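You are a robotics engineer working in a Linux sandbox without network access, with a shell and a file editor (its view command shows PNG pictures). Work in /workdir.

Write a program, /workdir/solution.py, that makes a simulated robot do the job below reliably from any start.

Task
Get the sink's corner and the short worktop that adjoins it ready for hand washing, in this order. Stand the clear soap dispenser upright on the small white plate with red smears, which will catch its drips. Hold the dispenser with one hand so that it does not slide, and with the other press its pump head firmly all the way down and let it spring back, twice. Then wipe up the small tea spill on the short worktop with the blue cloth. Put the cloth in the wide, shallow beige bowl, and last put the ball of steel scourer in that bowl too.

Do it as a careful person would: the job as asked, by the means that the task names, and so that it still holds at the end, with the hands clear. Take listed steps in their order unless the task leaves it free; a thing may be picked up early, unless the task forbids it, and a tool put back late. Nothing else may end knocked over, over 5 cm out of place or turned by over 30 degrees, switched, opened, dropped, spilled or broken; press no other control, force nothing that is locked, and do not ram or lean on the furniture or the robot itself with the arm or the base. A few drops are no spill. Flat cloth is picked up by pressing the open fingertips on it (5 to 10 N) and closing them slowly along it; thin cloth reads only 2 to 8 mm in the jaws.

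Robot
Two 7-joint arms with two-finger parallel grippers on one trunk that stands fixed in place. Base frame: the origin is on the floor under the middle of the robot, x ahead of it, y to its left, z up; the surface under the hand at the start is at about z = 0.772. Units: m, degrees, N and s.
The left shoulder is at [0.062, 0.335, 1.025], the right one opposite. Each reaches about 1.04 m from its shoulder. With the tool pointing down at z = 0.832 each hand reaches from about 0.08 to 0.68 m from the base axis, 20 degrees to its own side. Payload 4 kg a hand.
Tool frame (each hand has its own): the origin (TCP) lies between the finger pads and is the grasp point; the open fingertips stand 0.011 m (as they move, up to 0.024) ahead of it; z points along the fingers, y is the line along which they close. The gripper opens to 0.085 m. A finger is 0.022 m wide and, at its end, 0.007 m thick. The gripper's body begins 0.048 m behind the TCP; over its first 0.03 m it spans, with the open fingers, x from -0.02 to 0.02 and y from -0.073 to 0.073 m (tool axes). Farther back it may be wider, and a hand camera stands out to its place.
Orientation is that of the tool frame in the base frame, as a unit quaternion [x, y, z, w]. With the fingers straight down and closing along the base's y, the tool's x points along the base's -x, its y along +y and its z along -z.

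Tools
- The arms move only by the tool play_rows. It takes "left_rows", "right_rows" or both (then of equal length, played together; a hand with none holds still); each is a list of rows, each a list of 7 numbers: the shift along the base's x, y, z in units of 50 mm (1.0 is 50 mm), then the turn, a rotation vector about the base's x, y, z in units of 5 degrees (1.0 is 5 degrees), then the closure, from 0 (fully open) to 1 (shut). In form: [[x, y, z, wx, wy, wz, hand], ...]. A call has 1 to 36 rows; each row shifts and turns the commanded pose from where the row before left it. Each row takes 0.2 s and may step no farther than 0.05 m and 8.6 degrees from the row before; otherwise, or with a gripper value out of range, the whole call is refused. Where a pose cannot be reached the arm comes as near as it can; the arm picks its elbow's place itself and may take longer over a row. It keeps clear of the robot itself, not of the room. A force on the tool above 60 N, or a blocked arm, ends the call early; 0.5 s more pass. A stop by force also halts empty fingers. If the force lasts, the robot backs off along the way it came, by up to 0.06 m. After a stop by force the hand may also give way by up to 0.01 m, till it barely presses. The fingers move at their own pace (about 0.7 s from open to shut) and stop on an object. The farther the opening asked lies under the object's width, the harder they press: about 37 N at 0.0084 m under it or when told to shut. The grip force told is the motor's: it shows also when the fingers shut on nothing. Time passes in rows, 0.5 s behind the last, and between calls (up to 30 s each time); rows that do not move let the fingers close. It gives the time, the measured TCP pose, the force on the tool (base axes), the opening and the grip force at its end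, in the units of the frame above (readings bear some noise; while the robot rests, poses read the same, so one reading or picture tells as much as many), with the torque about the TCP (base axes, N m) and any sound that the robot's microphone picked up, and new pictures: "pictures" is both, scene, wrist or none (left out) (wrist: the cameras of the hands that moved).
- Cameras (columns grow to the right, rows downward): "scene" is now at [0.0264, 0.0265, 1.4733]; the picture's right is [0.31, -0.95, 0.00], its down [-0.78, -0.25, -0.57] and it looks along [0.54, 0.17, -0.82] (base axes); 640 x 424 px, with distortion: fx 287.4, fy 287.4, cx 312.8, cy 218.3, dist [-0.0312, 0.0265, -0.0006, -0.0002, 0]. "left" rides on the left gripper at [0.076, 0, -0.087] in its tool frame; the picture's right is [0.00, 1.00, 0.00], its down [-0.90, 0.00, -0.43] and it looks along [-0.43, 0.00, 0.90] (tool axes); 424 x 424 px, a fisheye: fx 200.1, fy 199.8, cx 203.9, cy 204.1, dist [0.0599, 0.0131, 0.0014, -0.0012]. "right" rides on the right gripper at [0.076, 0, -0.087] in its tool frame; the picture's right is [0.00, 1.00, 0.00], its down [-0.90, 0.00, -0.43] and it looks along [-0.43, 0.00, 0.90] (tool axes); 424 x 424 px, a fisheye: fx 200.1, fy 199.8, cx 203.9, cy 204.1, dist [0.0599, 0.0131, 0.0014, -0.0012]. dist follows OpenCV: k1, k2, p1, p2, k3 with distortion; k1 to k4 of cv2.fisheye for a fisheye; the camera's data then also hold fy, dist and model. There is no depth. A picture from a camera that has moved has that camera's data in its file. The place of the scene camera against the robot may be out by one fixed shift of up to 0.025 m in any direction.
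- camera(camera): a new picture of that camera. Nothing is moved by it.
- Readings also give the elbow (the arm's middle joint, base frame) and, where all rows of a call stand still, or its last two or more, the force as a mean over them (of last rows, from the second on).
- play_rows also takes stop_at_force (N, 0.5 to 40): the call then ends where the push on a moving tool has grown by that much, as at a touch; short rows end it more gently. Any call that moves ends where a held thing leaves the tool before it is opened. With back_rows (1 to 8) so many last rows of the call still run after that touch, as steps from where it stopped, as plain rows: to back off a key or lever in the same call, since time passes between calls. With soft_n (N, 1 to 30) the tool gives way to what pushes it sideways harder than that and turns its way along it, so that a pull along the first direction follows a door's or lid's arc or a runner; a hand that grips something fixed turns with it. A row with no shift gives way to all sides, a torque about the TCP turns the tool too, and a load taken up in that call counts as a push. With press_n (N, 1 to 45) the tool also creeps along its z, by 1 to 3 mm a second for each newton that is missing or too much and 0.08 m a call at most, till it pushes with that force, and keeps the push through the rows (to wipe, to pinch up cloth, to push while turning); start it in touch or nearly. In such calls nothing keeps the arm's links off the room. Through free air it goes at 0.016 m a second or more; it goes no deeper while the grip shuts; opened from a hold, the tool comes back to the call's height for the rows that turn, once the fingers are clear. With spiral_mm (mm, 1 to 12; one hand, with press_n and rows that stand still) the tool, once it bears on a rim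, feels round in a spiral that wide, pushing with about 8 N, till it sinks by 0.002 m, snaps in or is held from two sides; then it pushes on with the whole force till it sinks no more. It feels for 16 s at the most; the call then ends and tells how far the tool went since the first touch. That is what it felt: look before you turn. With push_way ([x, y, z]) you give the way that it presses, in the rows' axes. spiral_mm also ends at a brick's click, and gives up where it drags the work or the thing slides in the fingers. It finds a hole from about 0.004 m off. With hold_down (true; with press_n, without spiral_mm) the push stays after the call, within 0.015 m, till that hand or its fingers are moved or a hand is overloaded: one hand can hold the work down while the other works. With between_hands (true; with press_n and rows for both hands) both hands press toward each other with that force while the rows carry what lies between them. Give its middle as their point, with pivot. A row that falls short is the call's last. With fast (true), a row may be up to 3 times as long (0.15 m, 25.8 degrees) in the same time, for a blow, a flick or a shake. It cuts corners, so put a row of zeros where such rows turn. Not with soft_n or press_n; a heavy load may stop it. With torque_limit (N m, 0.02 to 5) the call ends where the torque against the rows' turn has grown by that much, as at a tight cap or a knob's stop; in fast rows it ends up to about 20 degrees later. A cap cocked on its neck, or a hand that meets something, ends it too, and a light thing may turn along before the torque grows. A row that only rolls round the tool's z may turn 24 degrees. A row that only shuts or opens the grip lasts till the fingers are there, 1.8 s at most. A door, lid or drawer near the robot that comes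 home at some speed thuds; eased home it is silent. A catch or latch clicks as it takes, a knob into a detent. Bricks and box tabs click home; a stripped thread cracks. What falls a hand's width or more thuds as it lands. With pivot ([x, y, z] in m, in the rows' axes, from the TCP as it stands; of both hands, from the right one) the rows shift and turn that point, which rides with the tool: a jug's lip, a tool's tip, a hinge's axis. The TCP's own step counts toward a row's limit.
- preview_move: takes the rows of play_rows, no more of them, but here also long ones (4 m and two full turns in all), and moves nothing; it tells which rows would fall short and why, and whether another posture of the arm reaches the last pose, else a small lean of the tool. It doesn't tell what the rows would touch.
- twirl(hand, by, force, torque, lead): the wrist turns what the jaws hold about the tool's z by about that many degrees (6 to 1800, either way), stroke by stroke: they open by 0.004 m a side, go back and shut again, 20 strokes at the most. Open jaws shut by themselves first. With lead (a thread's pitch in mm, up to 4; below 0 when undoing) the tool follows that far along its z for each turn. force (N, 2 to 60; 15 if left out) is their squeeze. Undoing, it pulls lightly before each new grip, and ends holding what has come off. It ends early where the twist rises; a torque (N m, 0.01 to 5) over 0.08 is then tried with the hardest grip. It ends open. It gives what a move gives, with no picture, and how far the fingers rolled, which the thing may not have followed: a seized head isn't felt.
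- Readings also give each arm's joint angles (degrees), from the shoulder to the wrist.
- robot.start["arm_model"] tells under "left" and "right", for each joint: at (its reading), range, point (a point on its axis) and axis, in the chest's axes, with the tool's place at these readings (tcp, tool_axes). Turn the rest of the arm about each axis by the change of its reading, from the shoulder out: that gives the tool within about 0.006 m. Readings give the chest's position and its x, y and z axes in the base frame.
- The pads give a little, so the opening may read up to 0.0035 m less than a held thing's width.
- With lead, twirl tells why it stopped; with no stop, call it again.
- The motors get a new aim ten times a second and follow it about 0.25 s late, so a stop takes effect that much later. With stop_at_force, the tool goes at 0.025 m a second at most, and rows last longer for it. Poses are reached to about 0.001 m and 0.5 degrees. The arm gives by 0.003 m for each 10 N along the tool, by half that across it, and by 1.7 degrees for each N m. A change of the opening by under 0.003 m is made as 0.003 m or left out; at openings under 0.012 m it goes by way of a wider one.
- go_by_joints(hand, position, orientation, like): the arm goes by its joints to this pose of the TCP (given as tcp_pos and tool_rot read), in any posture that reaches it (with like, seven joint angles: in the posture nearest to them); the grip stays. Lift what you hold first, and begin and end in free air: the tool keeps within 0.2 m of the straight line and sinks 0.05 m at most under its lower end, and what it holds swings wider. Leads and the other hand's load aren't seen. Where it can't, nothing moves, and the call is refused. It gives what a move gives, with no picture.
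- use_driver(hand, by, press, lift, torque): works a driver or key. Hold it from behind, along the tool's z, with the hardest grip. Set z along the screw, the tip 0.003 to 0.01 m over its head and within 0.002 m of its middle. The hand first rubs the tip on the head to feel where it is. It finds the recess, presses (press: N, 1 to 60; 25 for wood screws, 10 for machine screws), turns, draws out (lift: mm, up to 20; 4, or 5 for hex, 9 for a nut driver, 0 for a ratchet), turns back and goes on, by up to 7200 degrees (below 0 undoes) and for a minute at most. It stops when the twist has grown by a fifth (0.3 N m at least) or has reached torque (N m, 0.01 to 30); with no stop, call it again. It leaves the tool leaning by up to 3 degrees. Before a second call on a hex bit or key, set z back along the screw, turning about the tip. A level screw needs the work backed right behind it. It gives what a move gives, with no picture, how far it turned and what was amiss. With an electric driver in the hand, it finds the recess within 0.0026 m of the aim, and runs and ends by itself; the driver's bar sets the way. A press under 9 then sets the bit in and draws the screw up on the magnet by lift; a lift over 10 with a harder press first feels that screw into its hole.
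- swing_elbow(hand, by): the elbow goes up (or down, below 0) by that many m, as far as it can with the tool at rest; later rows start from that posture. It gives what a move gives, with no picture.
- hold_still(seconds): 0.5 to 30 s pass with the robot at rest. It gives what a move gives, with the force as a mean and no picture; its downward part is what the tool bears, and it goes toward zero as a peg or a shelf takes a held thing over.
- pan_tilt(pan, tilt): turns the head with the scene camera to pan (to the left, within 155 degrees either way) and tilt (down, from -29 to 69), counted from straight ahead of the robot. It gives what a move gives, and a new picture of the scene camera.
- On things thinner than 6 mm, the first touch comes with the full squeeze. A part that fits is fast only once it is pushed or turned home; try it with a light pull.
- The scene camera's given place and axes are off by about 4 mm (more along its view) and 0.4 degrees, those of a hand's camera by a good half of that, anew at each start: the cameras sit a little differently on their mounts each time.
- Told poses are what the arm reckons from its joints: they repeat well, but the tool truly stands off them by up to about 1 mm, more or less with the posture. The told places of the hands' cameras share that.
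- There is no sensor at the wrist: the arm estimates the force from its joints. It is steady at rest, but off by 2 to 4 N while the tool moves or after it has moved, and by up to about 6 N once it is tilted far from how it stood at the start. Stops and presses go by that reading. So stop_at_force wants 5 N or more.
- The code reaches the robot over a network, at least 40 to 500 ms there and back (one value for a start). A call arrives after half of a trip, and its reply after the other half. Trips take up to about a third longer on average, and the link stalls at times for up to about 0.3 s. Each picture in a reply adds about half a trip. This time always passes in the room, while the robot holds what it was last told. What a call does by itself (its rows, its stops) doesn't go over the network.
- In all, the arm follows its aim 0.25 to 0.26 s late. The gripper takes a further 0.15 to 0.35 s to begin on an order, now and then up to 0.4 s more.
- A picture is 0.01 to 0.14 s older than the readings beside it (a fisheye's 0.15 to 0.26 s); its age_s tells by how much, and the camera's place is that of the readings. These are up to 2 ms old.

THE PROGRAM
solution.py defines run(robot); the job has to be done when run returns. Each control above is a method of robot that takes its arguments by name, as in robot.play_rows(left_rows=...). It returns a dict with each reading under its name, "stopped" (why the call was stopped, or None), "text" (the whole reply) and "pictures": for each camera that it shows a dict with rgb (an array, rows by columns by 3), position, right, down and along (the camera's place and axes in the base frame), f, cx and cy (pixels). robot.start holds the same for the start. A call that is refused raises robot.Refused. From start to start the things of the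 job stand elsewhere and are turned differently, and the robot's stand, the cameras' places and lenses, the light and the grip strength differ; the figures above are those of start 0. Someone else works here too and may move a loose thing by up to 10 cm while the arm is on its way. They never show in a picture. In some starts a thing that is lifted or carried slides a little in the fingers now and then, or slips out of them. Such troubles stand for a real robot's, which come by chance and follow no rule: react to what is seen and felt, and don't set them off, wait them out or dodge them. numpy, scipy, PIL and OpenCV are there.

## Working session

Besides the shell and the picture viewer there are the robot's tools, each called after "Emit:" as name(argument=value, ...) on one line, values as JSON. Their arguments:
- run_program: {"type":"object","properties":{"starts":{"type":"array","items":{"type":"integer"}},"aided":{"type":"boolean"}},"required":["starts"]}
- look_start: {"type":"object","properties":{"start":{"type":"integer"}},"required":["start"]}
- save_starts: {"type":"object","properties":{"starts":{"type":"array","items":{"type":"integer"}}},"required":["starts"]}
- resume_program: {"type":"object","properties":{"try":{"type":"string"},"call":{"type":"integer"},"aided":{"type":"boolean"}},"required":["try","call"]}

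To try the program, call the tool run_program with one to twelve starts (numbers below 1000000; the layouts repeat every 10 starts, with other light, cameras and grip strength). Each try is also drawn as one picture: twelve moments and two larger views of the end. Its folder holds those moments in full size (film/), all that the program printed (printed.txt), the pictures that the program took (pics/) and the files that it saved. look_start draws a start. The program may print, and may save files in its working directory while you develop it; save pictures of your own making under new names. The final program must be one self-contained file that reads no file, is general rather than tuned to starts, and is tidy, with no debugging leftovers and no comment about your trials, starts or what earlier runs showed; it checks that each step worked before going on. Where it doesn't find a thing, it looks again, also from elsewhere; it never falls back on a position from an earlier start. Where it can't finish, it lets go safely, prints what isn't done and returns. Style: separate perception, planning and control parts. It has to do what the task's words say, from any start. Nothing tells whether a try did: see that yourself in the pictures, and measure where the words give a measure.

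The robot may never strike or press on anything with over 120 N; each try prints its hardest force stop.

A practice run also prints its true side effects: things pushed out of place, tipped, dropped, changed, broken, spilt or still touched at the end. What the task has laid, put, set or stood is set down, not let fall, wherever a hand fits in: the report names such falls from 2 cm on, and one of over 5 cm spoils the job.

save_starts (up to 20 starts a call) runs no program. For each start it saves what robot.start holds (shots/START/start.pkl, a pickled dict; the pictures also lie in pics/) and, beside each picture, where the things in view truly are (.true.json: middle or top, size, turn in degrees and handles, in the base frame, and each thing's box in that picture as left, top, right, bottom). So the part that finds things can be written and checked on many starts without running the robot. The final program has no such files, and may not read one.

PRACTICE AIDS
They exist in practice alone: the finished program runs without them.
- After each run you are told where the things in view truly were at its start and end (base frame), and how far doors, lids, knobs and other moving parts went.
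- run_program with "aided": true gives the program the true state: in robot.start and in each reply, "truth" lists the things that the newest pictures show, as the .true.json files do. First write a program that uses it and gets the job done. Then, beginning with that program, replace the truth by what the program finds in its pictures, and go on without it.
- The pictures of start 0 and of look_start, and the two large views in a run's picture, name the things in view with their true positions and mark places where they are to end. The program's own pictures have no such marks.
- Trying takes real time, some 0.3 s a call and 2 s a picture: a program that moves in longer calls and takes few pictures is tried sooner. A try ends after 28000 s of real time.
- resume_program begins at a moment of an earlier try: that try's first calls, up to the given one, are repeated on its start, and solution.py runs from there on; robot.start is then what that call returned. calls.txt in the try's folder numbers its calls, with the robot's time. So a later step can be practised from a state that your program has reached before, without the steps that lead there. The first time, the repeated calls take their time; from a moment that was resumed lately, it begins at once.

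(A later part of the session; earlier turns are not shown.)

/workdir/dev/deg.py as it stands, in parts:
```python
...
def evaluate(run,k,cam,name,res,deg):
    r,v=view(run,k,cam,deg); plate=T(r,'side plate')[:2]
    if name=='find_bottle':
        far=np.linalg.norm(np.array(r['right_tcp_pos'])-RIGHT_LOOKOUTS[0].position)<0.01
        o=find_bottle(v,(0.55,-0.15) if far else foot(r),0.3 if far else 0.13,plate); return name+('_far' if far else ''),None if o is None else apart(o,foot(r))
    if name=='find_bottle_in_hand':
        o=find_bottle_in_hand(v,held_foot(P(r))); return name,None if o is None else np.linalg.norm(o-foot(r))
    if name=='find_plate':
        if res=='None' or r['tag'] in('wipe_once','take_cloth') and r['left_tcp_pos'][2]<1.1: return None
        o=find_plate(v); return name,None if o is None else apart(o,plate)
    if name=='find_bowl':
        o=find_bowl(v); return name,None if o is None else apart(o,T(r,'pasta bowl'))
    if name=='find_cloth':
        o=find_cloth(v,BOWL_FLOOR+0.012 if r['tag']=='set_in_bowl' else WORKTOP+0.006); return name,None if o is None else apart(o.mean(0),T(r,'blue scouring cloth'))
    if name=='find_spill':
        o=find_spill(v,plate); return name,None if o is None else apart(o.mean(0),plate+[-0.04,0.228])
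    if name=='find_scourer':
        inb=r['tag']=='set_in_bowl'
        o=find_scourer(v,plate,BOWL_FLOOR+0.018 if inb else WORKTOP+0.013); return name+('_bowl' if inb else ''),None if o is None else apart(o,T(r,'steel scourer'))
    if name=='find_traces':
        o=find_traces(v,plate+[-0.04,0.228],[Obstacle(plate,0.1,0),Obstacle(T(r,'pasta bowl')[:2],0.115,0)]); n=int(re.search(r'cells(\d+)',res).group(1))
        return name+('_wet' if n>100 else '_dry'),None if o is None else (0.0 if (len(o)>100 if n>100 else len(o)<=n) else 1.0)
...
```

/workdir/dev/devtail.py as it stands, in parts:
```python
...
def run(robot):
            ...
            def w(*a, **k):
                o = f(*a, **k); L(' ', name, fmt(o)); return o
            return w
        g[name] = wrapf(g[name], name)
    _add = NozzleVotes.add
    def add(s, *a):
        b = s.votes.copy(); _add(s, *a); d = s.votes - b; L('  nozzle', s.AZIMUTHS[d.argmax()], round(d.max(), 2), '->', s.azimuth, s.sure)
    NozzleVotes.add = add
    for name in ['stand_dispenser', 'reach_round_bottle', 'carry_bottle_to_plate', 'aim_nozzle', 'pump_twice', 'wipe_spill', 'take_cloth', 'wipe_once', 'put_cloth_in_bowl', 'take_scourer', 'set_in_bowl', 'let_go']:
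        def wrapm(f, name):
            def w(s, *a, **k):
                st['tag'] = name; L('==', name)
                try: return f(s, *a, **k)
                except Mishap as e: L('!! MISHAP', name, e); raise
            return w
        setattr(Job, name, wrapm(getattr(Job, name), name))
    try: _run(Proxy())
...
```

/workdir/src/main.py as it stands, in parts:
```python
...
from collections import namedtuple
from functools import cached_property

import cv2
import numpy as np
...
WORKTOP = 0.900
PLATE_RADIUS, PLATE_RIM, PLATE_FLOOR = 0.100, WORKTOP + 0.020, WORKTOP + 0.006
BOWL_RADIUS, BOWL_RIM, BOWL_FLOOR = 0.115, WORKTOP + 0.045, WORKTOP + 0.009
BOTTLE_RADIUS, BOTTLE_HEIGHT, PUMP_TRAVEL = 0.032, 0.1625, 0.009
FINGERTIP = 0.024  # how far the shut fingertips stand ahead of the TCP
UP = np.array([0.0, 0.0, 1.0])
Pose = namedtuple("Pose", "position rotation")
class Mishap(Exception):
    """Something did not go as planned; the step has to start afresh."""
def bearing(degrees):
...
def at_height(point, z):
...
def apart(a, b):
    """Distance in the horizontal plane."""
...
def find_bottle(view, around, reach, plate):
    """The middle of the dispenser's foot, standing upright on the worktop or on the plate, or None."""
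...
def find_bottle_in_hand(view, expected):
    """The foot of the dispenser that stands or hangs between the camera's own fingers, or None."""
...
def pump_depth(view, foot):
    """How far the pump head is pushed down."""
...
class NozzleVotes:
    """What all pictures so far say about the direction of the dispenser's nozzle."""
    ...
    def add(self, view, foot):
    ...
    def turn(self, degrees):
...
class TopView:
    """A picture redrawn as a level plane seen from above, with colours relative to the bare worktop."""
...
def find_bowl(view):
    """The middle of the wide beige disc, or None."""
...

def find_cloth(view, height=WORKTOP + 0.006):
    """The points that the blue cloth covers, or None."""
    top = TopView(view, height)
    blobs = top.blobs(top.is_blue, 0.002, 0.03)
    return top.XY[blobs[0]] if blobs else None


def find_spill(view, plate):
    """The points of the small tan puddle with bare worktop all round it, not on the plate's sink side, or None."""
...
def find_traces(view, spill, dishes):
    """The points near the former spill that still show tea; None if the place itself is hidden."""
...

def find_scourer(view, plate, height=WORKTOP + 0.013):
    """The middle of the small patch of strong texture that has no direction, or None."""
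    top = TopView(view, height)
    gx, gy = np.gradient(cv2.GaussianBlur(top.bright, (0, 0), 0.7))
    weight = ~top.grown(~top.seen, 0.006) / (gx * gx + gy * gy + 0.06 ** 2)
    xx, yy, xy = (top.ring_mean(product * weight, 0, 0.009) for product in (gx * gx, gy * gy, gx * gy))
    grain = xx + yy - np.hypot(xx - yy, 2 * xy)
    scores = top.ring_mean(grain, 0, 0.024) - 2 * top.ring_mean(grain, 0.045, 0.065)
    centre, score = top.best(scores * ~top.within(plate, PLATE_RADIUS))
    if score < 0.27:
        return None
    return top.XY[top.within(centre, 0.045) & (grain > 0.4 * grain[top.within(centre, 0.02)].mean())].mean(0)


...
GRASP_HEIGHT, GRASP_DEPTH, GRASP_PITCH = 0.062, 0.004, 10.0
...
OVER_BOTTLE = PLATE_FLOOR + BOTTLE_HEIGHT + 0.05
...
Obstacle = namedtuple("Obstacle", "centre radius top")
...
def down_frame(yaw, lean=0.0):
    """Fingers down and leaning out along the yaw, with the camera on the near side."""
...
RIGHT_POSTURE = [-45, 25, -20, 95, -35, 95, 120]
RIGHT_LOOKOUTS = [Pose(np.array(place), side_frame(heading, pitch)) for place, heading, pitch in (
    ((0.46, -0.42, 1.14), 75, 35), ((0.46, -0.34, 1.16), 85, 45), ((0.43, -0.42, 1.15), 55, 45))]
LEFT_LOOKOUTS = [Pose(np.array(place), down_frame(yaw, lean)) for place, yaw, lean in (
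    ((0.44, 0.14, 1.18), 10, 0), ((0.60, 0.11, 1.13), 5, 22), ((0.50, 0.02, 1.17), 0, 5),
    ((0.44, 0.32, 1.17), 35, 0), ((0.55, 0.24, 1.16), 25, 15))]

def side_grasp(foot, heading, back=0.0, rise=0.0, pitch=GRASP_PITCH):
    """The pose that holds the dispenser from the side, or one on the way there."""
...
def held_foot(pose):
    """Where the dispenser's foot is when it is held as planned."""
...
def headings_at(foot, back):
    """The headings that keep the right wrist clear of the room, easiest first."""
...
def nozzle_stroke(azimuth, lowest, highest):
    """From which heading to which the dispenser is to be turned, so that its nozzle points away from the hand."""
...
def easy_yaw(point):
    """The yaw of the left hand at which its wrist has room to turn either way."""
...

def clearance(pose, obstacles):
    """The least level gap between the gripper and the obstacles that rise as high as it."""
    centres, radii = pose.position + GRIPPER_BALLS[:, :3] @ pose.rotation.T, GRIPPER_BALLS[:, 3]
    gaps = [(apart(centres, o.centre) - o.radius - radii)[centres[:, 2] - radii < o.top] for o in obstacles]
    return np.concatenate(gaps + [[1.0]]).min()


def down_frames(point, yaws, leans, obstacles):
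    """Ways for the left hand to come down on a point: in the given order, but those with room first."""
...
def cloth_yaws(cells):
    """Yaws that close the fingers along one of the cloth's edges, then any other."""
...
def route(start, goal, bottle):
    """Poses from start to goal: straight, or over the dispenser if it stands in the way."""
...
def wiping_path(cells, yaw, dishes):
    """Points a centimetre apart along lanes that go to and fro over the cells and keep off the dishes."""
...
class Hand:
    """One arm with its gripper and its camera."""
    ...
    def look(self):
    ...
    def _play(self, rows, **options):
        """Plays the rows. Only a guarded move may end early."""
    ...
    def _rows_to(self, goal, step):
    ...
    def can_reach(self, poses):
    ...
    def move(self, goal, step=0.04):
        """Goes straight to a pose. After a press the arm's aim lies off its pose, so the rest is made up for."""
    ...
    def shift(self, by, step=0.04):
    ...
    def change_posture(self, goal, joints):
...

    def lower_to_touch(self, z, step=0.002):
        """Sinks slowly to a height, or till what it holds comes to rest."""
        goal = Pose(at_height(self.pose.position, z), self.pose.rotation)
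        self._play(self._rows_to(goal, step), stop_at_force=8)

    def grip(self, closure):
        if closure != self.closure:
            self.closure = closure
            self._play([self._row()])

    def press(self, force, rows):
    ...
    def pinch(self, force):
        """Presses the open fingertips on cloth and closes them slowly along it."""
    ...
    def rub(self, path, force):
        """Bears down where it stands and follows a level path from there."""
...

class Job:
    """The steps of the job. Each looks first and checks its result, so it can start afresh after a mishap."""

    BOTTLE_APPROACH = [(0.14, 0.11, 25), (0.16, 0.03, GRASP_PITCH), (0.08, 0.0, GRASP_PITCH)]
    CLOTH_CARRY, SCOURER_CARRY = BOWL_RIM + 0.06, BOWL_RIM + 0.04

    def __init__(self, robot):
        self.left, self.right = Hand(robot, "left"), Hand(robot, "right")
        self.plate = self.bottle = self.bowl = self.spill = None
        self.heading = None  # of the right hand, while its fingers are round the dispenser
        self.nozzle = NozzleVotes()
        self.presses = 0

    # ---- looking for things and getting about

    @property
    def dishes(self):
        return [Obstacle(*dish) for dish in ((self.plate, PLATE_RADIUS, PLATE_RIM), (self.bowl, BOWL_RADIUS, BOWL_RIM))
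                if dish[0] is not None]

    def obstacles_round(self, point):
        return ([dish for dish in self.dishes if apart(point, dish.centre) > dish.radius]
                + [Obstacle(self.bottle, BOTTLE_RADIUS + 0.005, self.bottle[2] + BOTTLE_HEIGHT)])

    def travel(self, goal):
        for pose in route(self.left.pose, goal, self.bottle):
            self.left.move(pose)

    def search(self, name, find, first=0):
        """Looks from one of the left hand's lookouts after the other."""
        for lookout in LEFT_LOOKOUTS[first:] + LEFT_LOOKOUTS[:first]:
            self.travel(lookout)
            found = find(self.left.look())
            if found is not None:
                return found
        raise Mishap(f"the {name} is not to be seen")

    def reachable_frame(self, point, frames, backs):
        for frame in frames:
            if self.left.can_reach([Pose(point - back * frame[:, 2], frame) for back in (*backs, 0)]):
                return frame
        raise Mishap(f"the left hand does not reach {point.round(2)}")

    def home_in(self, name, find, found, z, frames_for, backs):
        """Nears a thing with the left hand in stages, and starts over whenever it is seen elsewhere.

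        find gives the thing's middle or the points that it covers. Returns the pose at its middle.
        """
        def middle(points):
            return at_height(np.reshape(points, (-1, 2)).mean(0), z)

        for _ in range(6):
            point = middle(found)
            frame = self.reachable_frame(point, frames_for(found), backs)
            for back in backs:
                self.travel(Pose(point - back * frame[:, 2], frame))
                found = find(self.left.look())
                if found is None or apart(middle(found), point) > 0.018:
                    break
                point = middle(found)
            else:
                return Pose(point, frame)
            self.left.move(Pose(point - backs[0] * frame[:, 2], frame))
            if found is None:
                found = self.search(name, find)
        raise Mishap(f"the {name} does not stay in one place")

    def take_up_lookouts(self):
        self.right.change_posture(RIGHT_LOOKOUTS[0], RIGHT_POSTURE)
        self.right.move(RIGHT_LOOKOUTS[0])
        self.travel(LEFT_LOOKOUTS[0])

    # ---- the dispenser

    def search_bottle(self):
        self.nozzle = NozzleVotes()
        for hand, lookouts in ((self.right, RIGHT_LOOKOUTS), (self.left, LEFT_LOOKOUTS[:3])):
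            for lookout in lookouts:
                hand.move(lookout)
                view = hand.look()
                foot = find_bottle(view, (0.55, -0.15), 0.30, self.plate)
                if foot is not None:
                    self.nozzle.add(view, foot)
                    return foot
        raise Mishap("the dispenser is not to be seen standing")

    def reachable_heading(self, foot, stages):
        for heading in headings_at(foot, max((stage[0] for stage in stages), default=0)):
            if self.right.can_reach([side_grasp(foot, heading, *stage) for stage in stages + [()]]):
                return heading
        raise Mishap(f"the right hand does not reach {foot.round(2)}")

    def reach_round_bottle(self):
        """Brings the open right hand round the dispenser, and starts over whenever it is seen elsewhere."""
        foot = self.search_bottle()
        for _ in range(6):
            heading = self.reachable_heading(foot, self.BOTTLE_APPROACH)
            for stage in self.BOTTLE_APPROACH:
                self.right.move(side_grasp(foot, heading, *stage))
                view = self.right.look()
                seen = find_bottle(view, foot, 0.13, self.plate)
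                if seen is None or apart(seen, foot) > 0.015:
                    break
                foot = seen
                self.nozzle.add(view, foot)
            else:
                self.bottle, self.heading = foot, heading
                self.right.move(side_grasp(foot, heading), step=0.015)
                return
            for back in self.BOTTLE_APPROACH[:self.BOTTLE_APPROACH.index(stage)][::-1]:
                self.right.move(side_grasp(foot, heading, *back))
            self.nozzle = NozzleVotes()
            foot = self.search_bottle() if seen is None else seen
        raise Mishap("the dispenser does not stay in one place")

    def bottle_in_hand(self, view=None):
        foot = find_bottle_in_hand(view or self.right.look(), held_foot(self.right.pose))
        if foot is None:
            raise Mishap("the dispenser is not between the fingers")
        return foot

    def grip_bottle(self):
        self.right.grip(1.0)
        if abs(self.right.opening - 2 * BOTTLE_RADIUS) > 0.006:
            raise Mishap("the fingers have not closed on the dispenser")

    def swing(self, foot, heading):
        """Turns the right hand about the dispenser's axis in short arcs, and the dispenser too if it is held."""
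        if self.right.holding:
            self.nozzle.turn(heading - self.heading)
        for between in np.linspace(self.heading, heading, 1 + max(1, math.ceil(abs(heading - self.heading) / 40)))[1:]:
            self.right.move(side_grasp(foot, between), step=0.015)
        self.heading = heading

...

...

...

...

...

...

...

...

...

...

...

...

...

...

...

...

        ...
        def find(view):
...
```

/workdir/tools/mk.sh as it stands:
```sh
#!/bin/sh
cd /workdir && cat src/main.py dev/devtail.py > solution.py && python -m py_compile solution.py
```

```bash
cd /workdir && python - <<'E'
s=open('src/main.py').read()
def rep(a,b,n=1):
    global s
    assert s.count(a)==n,(a,s.count(a)); s=s.replace(a,b)
def between(a,b,new):
    global s
    i=s.index(a); j=s.index(b,i) if b else len(s); s=s[:i]+new+s[j:]

rep("from functools import cached_property\n","from functools import cached_property\nfrom itertools import chain\n")
rep('''BOTTLE_RADIUS, BOTTLE_HEIGHT''','''PLATE_WELL, BOWL_WELL = 0.060, 0.075  # the radii inside their rims
BOTTLE_RADIUS, BOTTLE_HEIGHT''')
rep('''    ((0.44, 0.32, 1.17), 35, 0), ((0.55, 0.24, 1.16), 25, 15))]''','''    ((0.44, 0.32, 1.17), 35, 0), ((0.64, 0.20, 1.12), 15, 22), ((0.64, 0.0, 1.12), 0, 22))]''')
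rep('''def clearance(pose, obstacles):''','''def surface_height(point, plate, bowl):
    """The height of what lies under a point: the worktop or one of the dishes."""
    return max(np.interp(apart(point, plate), (PLATE_WELL, PLATE_RADIUS), (PLATE_FLOOR, PLATE_RIM), right=WORKTOP),
               np.interp(apart(point, bowl), (BOWL_WELL / 2, BOWL_WELL, BOWL_RADIUS),
                         (BOWL_FLOOR, BOWL_RIM - 0.008, BOWL_RIM), right=WORKTOP))


def clearance(pose, obstacles):''')
between("    def lower_to_touch(self","    def grip(self",'''    def creep(self, position, step=0.004):
        """Goes slowly to a position, or till the hand or what it holds touches something."""
        self._play(self._rows_to(Pose(position, self.pose.rotation), step), stop_at_force=8)

''')
between("class Job:",None,'''class Job:
    """The steps of the job. Each looks first and checks its result, so it can start afresh after a mishap."""

    BOTTLE_APPROACH = [(0.14, 0.11, 25), (0.16, 0.03, GRASP_PITCH), (0.08, 0.0, GRASP_PITCH)]
    BOTTLE_CARRY, CLOTH_CARRY, SCOURER_CARRY = PLATE_RIM + 0.013, BOWL_RIM + 0.06, BOWL_RIM + 0.04

    def __init__(self, robot):
        self.left, self.right = Hand(robot, "left"), Hand(robot, "right")
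        self.plate = self.bottle = self.bowl = self.spill = None
        self.heading = None  # of the right hand, while its fingers are round the dispenser
        self.nozzle = NozzleVotes()
        self.presses = 0

    # ---- looking for things and getting about

    @property
    def dishes(self):
        return [Obstacle(self.plate, PLATE_RADIUS, PLATE_RIM), Obstacle(self.bowl, BOWL_RADIUS, BOWL_RIM)]

    def obstacles_round(self, point):
        return ([dish for dish in self.dishes if apart(point, dish.centre) > dish.radius]
                + [Obstacle(self.bottle, BOTTLE_RADIUS + 0.005, self.bottle[2] + BOTTLE_HEIGHT)])

    def resting_point(self, points):
        """The point of the worktop or of a dish under the middle of the points."""
        middle = np.reshape(points, (-1, 2)).mean(0)
        return at_height(middle, surface_height(middle, self.plate, self.bowl))

    def travel(self, goal):
        for pose in route(self.left.pose, goal, self.bottle):
            self.left.move(pose)

    def search(self, name, find, first=0):
        """Looks from one of the left hand's lookouts after the other."""
        for lookout in LEFT_LOOKOUTS[first:] + LEFT_LOOKOUTS[:first]:
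            self.travel(lookout)
            found = find(self.left.look())
            if found is not None:
                return found
        raise Mishap(f"the {name} is not to be seen")

    def reachable_frame(self, point, frames, backs):
        for frame in frames:
            if self.left.can_reach([Pose(point - back * frame[:, 2], frame) for back in (*backs, 0)]):
                return frame
        raise Mishap(f"the left hand does not reach {point.round(2)}")

    def home_in(self, name, find, found, rise, frames_for, backs):
        """Nears a thing with the left hand in stages, and starts over whenever it is seen elsewhere.

        find gives the thing's middle or the points that it covers. Returns the pose that far over its middle.
        """
        for _ in range(6):
            point = self.resting_point(found) + rise * UP
            frame = self.reachable_frame(point, frames_for(found, point), backs)
            for back in backs:
                self.travel(Pose(point - back * frame[:, 2], frame))
                found = find(self.left.look())
                if found is None or apart(self.resting_point(found), point) > 0.018:
                    break
                point = self.resting_point(found) + rise * UP
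            else:
                return Pose(point, frame)
            self.left.move(Pose(point - backs[0] * frame[:, 2], frame))
            if found is None:
                found = self.search(name, find)
        raise Mishap(f"the {name} does not stay in one place")

    def take_up_lookouts(self):
        self.right.change_posture(RIGHT_LOOKOUTS[0], RIGHT_POSTURE)
        self.right.move(RIGHT_LOOKOUTS[0])
        self.travel(LEFT_LOOKOUTS[0])

    # ---- finding and gripping the dispenser

    def search_bottle(self):
        self.nozzle = NozzleVotes()
        for hand, lookouts in ((self.right, RIGHT_LOOKOUTS), (self.left, LEFT_LOOKOUTS)):
            for lookout in lookouts:
                hand.move(lookout)
                view = hand.look()
                foot = find_bottle(view, (0.55, -0.15), 0.30, self.plate)
                if foot is not None:
                    self.nozzle.add(view, foot)
                    return foot
        raise Mishap("the dispenser is not to be seen standing")

    def views_from_above(self, foot):
        """Looks down on the dispenser with the left camera, from one side after the other."""
        for dx, dy in ((0.0, 0.08), (0.11, 0.09), (0.07, 0.13), (-0.08, 0.10)):
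            point = at_height(foot + (dx, dy, 0), OVER_BOTTLE + 0.01)
            pose = Pose(point, down_frame(easy_yaw(point), 8))
            if self.left.can_reach([pose]):
                self.left.move(pose)
                yield self.left.look()

    def bottle_near(self, foot):
        """Looks for the dispenser again. Unless it is where it was, the left camera has its say too."""
        seen = None
        for view in chain([self.right.look()], self.views_from_above(foot)):
            found = find_bottle(view, foot, 0.13, self.plate)
            if found is None:
                continue
            if any(apart(found, before) < 0.015 for before in (foot, seen) if before is not None):
                self.nozzle.add(view, found)
                return found
            seen = found
        return seen

    def reachable_heading(self, foot, stages):
        for heading in headings_at(foot, max((stage[0] for stage in stages), default=0)):
            if self.right.can_reach([side_grasp(foot, heading, *stage) for stage in stages + [()]]):
                return heading
        raise Mishap(f"the right hand does not reach {foot.round(2)}")

    def reach_round_bottle(self):
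        """Brings the open right hand round the dispenser, and starts over whenever it is seen elsewhere."""
        foot = self.search_bottle()
        for _ in range(6):
            heading = self.reachable_heading(foot, self.BOTTLE_APPROACH)
            for stage in self.BOTTLE_APPROACH:
                self.right.move(side_grasp(foot, heading, *stage))
                seen = self.bottle_near(foot)
                if seen is None or apart(seen, foot) > 0.015:
                    break
                foot = seen
            else:
                self.bottle, self.heading = foot, heading
                self.right.move(side_grasp(foot, heading), step=0.015)
                return
            for back in self.BOTTLE_APPROACH[:self.BOTTLE_APPROACH.index(stage)][::-1]:
                self.right.move(side_grasp(foot, heading, *back))
            self.nozzle = NozzleVotes()
            foot = self.search_bottle() if seen is None else seen
        raise Mishap("the dispenser does not stay in one place")

    def bottle_in_hand(self):
        """Where the foot of the dispenser between the right fingers is, by the right camera or else the left."""
        expected = held_foot(self.right.pose)
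        for view in chain([self.right.look()], self.views_from_above(expected)):
            foot = find_bottle_in_hand(view, expected)
            if foot is not None:
                return foot
        raise Mishap("the dispenser is not between the fingers")

    def grip_bottle(self):
        self.right.grip(1.0)
        if abs(self.right.opening - 2 * BOTTLE_RADIUS) > 0.006:
            raise Mishap("the fingers have not closed on the dispenser")

    # ---- standing it on the plate

    def swing(self, foot, heading):
        """Turns the right hand about the dispenser's axis in short arcs, and the dispenser too if it is held."""
        if self.right.holding:
            self.nozzle.turn(heading - self.heading)
        for between in np.linspace(self.heading, heading, 1 + max(1, math.ceil(abs(heading - self.heading) / 40)))[1:]:
            self.right.move(side_grasp(foot, between), step=0.015)
        self.heading = heading

    def set_bottle_down(self, floor, slid=0.0):
        down = side_grasp(at_height(self.bottle, floor + slid), self.heading)
        self.right.move(Pose(down.position + 0.003 * UP, down.rotation), step=0.008)
        self.right.creep(down.position, step=0.001)
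        self.right.grip(0.0)
        self.bottle = at_height(self.bottle, floor)

    def carry_bottle_to_plate(self):
        """Carries it just over the rim in short stages, and measures after each how far it has slid down."""
        def hang():
            return self.right.pose.position[2] - self.bottle_in_hand()[2]

        first_hang, allowed_for = hang(), 0.0
        goal_heading = self.reachable_heading(at_height(self.plate, PLATE_FLOOR), [])
        self.swing(at_height(self.bottle, self.BOTTLE_CARRY), self.heading)
        for _ in range(25):
            slid = hang() - first_hang
            if apart(self.bottle, self.plate) < 0.006:
                self.plate = self.search("plate", find_plate)
                if apart(self.bottle, self.plate) < 0.012:
                    self.set_bottle_down(PLATE_FLOOR, slid)
                    return
            gap = apart(self.bottle, self.plate)
            if slid > 0.012 and not PLATE_WELL - BOTTLE_RADIUS < gap < PLATE_RADIUS + BOTTLE_RADIUS + 0.01:
                self.set_bottle_down(PLATE_FLOOR if gap < PLATE_RADIUS else WORKTOP, slid)
                raise Mishap("the dispenser has slid down in the fingers")
            if slid - allowed_for > 0.003:
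                allowed_for, share = slid, 0.0
            else:
                share = 1.0 if gap < 0.05 else max(0.035, gap - PLATE_RADIUS - BOTTLE_RADIUS - 0.015) / gap
            self.bottle = self.bottle + share * (at_height(self.plate, self.bottle[2]) - self.bottle)
            self.swing(at_height(self.bottle, self.BOTTLE_CARRY + allowed_for),
                       self.heading + share * (goal_heading - self.heading))
        raise Mishap("the dispenser does not get to the plate")

    def aim_nozzle(self):
        """Turns the dispenser stroke by stroke till its drips would fall on the plate, not on the holding hand."""
        headings = [h for h in headings_at(self.bottle, 0) if self.right.can_reach([side_grasp(self.bottle, h)])]
        lowest, highest = min(headings + [self.heading]), max(headings + [self.heading])
        for _ in range(9):
            self.swing(self.bottle, (lowest + highest) / 2)
            for view in self.views_from_above(self.bottle):
                self.nozzle.add(view, self.bottle)
                if self.nozzle.sure:
                    break
            stroke = nozzle_stroke(self.nozzle.azimuth, lowest, highest)
            if stroke is None:
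                return
            self.swing(self.bottle, stroke[0])
            self.grip_bottle()
            self.swing(self.bottle + 0.003 * UP, self.heading)
            self.swing(self.bottle + 0.003 * UP, stroke[1])
            self.set_bottle_down(PLATE_FLOOR)
            self.bottle = at_height(self.bottle_in_hand(), PLATE_FLOOR)

    def stand_dispenser(self):
        """Ends with the dispenser standing free on the plate and the open right hand round it."""
        self.plate = self.search("plate", find_plate)
        self.reach_round_bottle()
        self.bottle_in_hand()
        self.plate = self.search("plate", find_plate)
        if apart(self.bottle, self.plate) > 0.025:
            self.grip_bottle()
            self.carry_bottle_to_plate()
        self.bottle = at_height(self.bottle_in_hand(), PLATE_FLOOR)
        if self.presses < 2:
            self.aim_nozzle()
        self.plate = self.search("plate", find_plate)
        if apart(self.bottle_in_hand(), self.plate) > 0.035:
            raise Mishap("the dispenser is not in the middle of the plate")

    # ---- the pump

    def pump_twice(self):
        """Counts a press when the head has sunk by its whole travel, as felt by the left hand or as seen."""
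        if self.heading is None:
            self.stand_dispenser()
        self.grip_bottle()
        foot = self.bottle_in_hand()
        at_rest = pump_depth(self.right.look(), foot)
        self.bottle = at_height(foot, PLATE_FLOOR)
        head = self.bottle + BOTTLE_HEIGHT * UP
        yaw = easy_yaw(head) + 8
        frame = self.reachable_frame(head + FINGERTIP * UP, down_frames(head, [yaw, yaw + 20], [8, 16, 24], []), [0.05])
        above, just_above = (Pose(head + gap * UP - FINGERTIP * frame[:, 2], frame) for gap in (0.05, 0.008))
        self.left.grip(1.0)
        self.left.move(above)
        while self.presses < 2:
            self.left.move(just_above, step=0.015)
            self.left.press(24, rows=12)
            sunk = just_above.position[2] - 0.008 - self.left.pose.position[2]
            felt = self.left.push > 16 and abs(sunk - PUMP_TRAVEL) < 0.004
            if not felt and pump_depth(self.right.look(), foot) - at_rest < PUMP_TRAVEL - 0.0015:
                raise Mishap("the pump head did not go all the way down")
            self.presses += 1
            self.left.move(above, step=0.015)
            if all(pump_depth(self.right.look(), foot) - at_rest > 0.003 for _ in range(4)):
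                raise Mishap("the pump head did not spring back")

    def leave_dispenser_standing(self):
        """Takes both hands away and sees that the dispenser stands on the plate; else stands it there again."""
        self.back_off()
        self.plate = self.search("plate", find_plate)
        self.bottle = self.bottle_near(self.bottle)
        if self.bottle is None or apart(self.bottle, self.plate) > 0.045:
            self.stand_dispenser()
            raise Mishap("the dispenser had to be stood on the plate again")

    # ---- the cloth and the spill

    def look_at_dishes(self):
        self.bowl = self.search("bowl", find_bowl)
        self.plate = self.search("plate", find_plate)

    def still_holding(self, name):
        if not self.left.holding:
            raise Mishap(f"the {name} is not in the fingers")

    def take_cloth(self):
        def frames_for(cells, point):
            return down_frames(point - 0.01 * UP, cloth_yaws(cells), [0, 10, 20], self.obstacles_round(point))

        cells = self.search("cloth", find_cloth)
        self.left.grip(0.47)
        grasp = self.home_in("cloth", find_cloth, cells, 0.03, frames_for, [0.11, 0.06])
        self.left.move(Pose(grasp.position - 0.03 * grasp.rotation[:, 2], grasp.rotation), step=0.015)
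        self.left.creep(grasp.position)
        self.left.pinch(7)
        self.left.move(Pose(at_height(grasp.position, self.CLOTH_CARRY), grasp.rotation), step=0.015)
        self.still_holding("cloth")

    def wipe_once(self, cells):
        yaw = easy_yaw(cells.mean(0)) + 5
        path = wiping_path(cells, yaw, self.dishes)
        start = at_height(path[0], WORKTOP + FINGERTIP + 0.009)
        frame = down_frame(yaw)
        self.travel(Pose(at_height(start, self.CLOTH_CARRY), frame))
        self.still_holding("cloth")
        self.left.move(Pose(start, frame), step=0.015)
        self.left.rub(path, 7)
        self.left.move(Pose(at_height(path[-1], self.CLOTH_CARRY), frame), step=0.02)
        self.still_holding("cloth")

    def traces_left(self):
        """Looks at the place of the spill from beyond it, where the hanging cloth does not hide it."""
        centre = self.spill.mean(0)
        for beyond, rise in ((0.11, 0.01), (0.13, 0.08)):
            yaw = easy_yaw(centre) + 15
            self.travel(Pose(at_height(centre, self.CLOTH_CARRY + rise) + beyond * bearing(yaw), down_frame(yaw)))
            self.still_holding("cloth")
            traces = find_traces(self.left.look(), centre, self.dishes)
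            if traces is not None:
                return traces
        raise Mishap("the place of the spill is hidden")

    def wipe_spill(self):
        """Goes over the whole spill twice, then over whatever is still to be seen of it."""
        self.look_at_dishes()
        if self.spill is None:
            self.spill = self.search("spill", lambda view: find_spill(view, self.plate))
        if not self.left.holding:
            self.take_cloth()
        traces = self.traces_left()
        for done in range(6):
            self.wipe_once(np.vstack([self.spill, traces]) if done < 2 else traces)
            traces = self.traces_left()
            if done > 0 and len(traces) == 0:
                return
        print("A mark near the spill does not come off with the cloth.")

    # ---- the scourer and the bowl

    def locate_scourer(self, view):
        """Finds it on the worktop, or at the height of the dish that it seems to lie on."""
        centre = find_scourer(view, self.plate, WORKTOP)
        if centre is not None and self.resting_point(centre)[2] > WORKTOP:
            return find_scourer(view, self.plate, self.resting_point(centre)[2])
        return centre

    def take_scourer(self):
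        def frames_for(_, point):
            yaws = [max(easy_yaw(point) - 12, 0) + more for more in (0, 30, 60, 90)]
            lean = np.clip(150 * (point[0] - 0.55), 0, 22)
            return down_frames(point, yaws, [lean, lean + 10], self.obstacles_round(point))

        self.left.grip(0.0)
        centre = self.search("scourer", self.locate_scourer, first=1)
        grasp = self.home_in("scourer", self.locate_scourer, centre, 0.026, frames_for, [0.11, 0.05])
        along = grasp.rotation[:, 2]
        point = grasp.position - 0.013 * at_height(along, 0)
        self.left.move(Pose(point - 0.025 * along, grasp.rotation), step=0.012)
        self.left.creep(point)
        self.left.grip(1.0)
        if not 0.03 < self.left.opening < 0.07:
            self.left.grip(0.0)
            raise Mishap("the fingers have not closed on the scourer")
        lifted = at_height(point - 0.06 * along, max(self.SCOURER_CARRY, point[2] + 0.015))
        self.left.move(Pose(lifted, grasp.rotation), step=0.015)
        self.still_holding("scourer")

    def over_bowl(self, z):
        """Brings the left hand over the bowl's middle, wherever that is by now, and returns the look from there."""
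        for _ in range(6):
            point = at_height(self.bowl, z)
            frames = [down_frame(easy_yaw(point) + more) for more in (0, 20, 40)]
            self.travel(Pose(point, self.reachable_frame(point, frames, [])))
            view = self.left.look()
            seen = find_bowl(view)
            self.bowl = self.search("bowl", find_bowl) if seen is None else seen
            if seen is not None and apart(seen, point) < 0.018:
                return view
        raise Mishap("the bowl does not stay in one place")

    def cloth_in_bowl(self):
        cells = find_cloth(self.over_bowl(BOWL_RIM + 0.15), BOWL_FLOOR)
        return cells is not None and np.percentile(apart(cells, self.bowl), 98) < BOWL_RADIUS - 0.005

    def scourer_in_bowl(self):
        centre = find_scourer(self.over_bowl(BOWL_RIM + 0.15), self.plate, BOWL_FLOOR + 0.005)
        return centre is not None and apart(centre, self.bowl) < BOWL_WELL - 0.01

    def put_in_bowl(self, name, take, lies_inside, carry, lowest, release):
        if not self.left.holding:
            if lies_inside():
                return
            take()
        self.over_bowl(carry)
        self.still_holding(name)
        frame = self.left.pose.rotation
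        self.left.move(Pose(at_height(self.bowl, carry), frame))
        self.left.move(Pose(at_height(self.bowl, lowest + 0.015), frame), step=0.015)
        self.left.creep(at_height(self.bowl, lowest), step=0.003)
        self.left.grip(release)
        self.left.move(Pose(at_height(self.bowl, carry), frame), step=0.02)
        if not lies_inside():
            raise Mishap(f"the {name} does not lie inside the bowl")

    def put_cloth_in_bowl(self):
        self.put_in_bowl("cloth", self.take_cloth, self.cloth_in_bowl, self.CLOTH_CARRY,
                         lowest=BOWL_FLOOR + FINGERTIP + 0.008, release=0.4)

    def put_scourer_in_bowl(self):
        self.put_in_bowl("scourer", self.take_scourer, self.scourer_in_bowl, self.SCOURER_CARRY,
                         lowest=BOWL_FLOOR + 0.028, release=0.1)

    # ---- clearing the hands

    def back_off(self):
        """Takes both hands to their lookouts. The dispenser is set down first; cloth or scourer stay in the hand."""
        here = self.left.pose
        self.left.move(Pose(at_height(here.position, max(here.position[2], OVER_BOTTLE)), here.rotation), step=0.02)
        self.left.move(LEFT_LOOKOUTS[0])
        if not self.left.holding:
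            self.left.grip(0.0)
        if self.right.holding and held_foot(self.right.pose)[2] > PLATE_FLOOR + 0.002:
            self.right.creep(at_height(self.right.pose.position, WORKTOP + GRASP_HEIGHT), step=0.002)
        self.right.grip(0.0)
        if self.heading is not None:
            self.heading = None
            self.right.shift(-0.11 * self.right.pose.rotation[:, 2], step=0.02)
        here = self.right.pose
        self.right.move(Pose(at_height(here.position, max(here.position[2], OVER_BOTTLE)), here.rotation))
        self.right.move(RIGHT_LOOKOUTS[0])

    def let_go(self):
        """Sets down what the left hand still holds, under its lookout."""
        if self.left.holding:
            self.left.creep(at_height(self.left.pose.position, WORKTOP + FINGERTIP + 0.002))
            self.left.grip(0.0)
            self.back_off()


def run(robot):
    job = Job(robot)

    def worked(name, action):
        try:
            action()
            return True
        except (Mishap, robot.Refused) as mishap:
            print(f"A try to {name} ended early: {mishap}.")
            return False

    steps = [("get the hands ready", job.take_up_lookouts),
             ("stand the dispenser on the plate", job.stand_dispenser),
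             ("press the pump twice", job.pump_twice),
             ("let go of the dispenser", job.leave_dispenser_standing),
             ("wipe up the spill", job.wipe_spill),
             ("put the cloth in the bowl", job.put_cloth_in_bowl),
             ("put the scourer in the bowl", job.put_scourer_in_bowl),
             ("leave all in place with the hands clear", job.leave_dispenser_standing)]
    failures = 0
    while steps and failures < 6:
        if worked(*steps[0]):
            steps, failures = steps[1:], 0
        else:
            failures += 1
            worked("back off", job.back_off)
    worked("let go", job.let_go)
    print("Not done: " + "; ".join(name for name, _ in steps) + "." if steps else "The job is done.")
''')
rep('''def find_cloth(view, height=WORKTOP + 0.006):
    """The points that the blue cloth covers, or None."""
    top = TopView(view, height)''','''def find_cloth(view, floor=WORKTOP):
    """The points that the blue cloth covers, or None."""
    top = TopView(view, floor + 0.008)''')
rep('''def find_scourer(view, plate, height=WORKTOP + 0.013):
    """The middle of the small patch of strong texture that has no direction, or None."""
    top = TopView(view, height)''','''def find_scourer(view, plate, floor):
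    """The middle of the small patch of strong texture that has no direction, or None."""
    top = TopView(view, floor + 0.013)''')
open('src/main.py','w').write(s)
d=open('dev/devtail.py').read()
d=d.replace("'set_in_bowl', 'let_go']","'put_in_bowl', 'back_off', 'let_go', 'leave_dispenser_standing']")
open('dev/devtail.py','w').write(d)
d=open('dev/deg.py').read().replace("BOWL_FLOOR+0.012 if r['tag']=='set_in_bowl' else WORKTOP+0.006","BOWL_FLOOR if r['tag']=='set_in_bowl' else WORKTOP").replace("BOWL_FLOOR+0.018 if inb else WORKTOP+0.013","BOWL_FLOOR+0.005 if inb else WORKTOP")
open('dev/deg.py','w').write(d)
E
tools/mk.sh; python -m pyflakes src/main.py 2>&1 | head; awk 'length>120' src/main.py
```

```text
python3.13: No module named pyflakes
```

```bash
cd /workdir && ls && ls runs | tail -20 && wc -l src/main.py && cat tools/mk.sh && cat dev/devtail.py
```

```text
__pycache__
dev
pics
runs
shots
solution.py
src
start0
tools
view
010_start0
011_start21
011_start22
011_start23
011_start24
011_start25
011_start26
011_start27
011_start28
011_start29
012_start1039
012_start130
012_start231
012_start332
012_start433
012_start534
012_start635
012_start736
012_start837
012_start938
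1105 src/main.py
#!/bin/sh
cd /workdir && cat src/main.py dev/devtail.py > solution.py && python -m py_compile solution.py


# ===== development wrapper (not part of the final program) =====
import pickle as _pk, time as _time, traceback as _tb
_run = run
def run(robot):
    log = open('log.txt', 'w'); st = dict(t=0, n=0, truth={}, last=robot.start, calls=0)
    def L(*a): print('%6.1f c%d' % (st['t'], st['calls']), *a, file=log, flush=True)
    def fmt(o):
        if isinstance(o, np.ndarray) and o.ndim == 2: return 'cells%d@%s' % (len(o), o.mean(0).round(4) if len(o) else '')
        return o.round(4) if isinstance(o, np.ndarray) else o
    class Proxy:
        start = robot.start; Refused = robot.Refused
        def __getattr__(s, name):
            def call(**kw):
                r = getattr(robot, name)(**kw); st['calls'] += 1
                for t in r.get('truth', []) or []: st['truth'][t['name']] = t
                if 't' in r and 'left_tcp_pos' in r: st['t'] = r['t']; st['last'] = r
                if name == 'camera':
                    st['n'] += 1
                    _pk.dump(dict(st['last'], pictures=r['pictures'], truth=r.get('truth', []), alltruth=st['truth'], tag=st.get('tag')), open('rep_%03d.pkl' % st['n'], 'wb'))
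                    L('  pic', st['n'], kw['camera'], ' '.join('%s%s' % (t['name'].split()[-1][:4], t['centre']) + ('y%d' % (t['yaw'] - 61) if 'disp' in t['name'] else '') for t in r.get('truth', []) if 'pump' not in t['name'] and t['name'].split()[-1] in ('dispenser','plate','cloth','bowl','scourer')))
                elif name == 'preview_move':
                    if 'short' in r['text']: L('  preview', r['text'][:150])
                else:
                    h = 'left' if 'left_rows' in kw or kw.get('hand') == 'left' else 'right'
                    L('  ', h[0].upper(), len(kw.get(h + '_rows', [])), {k: v for k, v in kw.items() if k in ('press_n', 'stop_at_force')} or '', r[h + '_tcp_pos'], 'w', r[h + '_width'], 'F', r[h + '_contact_force'], 'q', [round(a) for a in r[h + '_joint angles']], r['stopped'] or '')
                return r
            return call
    g = globals()
    for name in [n for n in g if n.startswith('find_') or n in ('pump_depth', 'nozzle_stroke')]:
        def wrapf(f, name):
            def w(*a, **k):
                o = f(*a, **k); L(' ', name, fmt(o)); return o
            return w
        g[name] = wrapf(g[name], name)
    _add = NozzleVotes.add
    def add(s, *a):
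        b = s.votes.copy(); _add(s, *a); d = s.votes - b; L('  nozzle', s.AZIMUTHS[d.argmax()], round(d.max(), 2), '->', s.azimuth, s.sure)
    NozzleVotes.add = add
    for name in ['stand_dispenser', 'reach_round_bottle', 'carry_bottle_to_plate', 'aim_nozzle', 'pump_twice', 'wipe_spill', 'take_cloth', 'wipe_once', 'put_cloth_in_bowl', 'take_scourer', 'put_in_bowl', 'back_off', 'let_go', 'leave_dispenser_standing']:
        def wrapm(f, name):
            def w(s, *a, **k):
                st['tag'] = name; L('==', name)
                try: return f(s, *a, **k)
                except Mishap as e: L('!! MISHAP', name, e); raise
            return w
        setattr(Job, name, wrapm(getattr(Job, name), name))
    try: _run(Proxy())
    except Exception: L(_tb.format_exc()); raise
    print('t', st['t'], 'pics', st['n'], 'calls', st['calls'])
```

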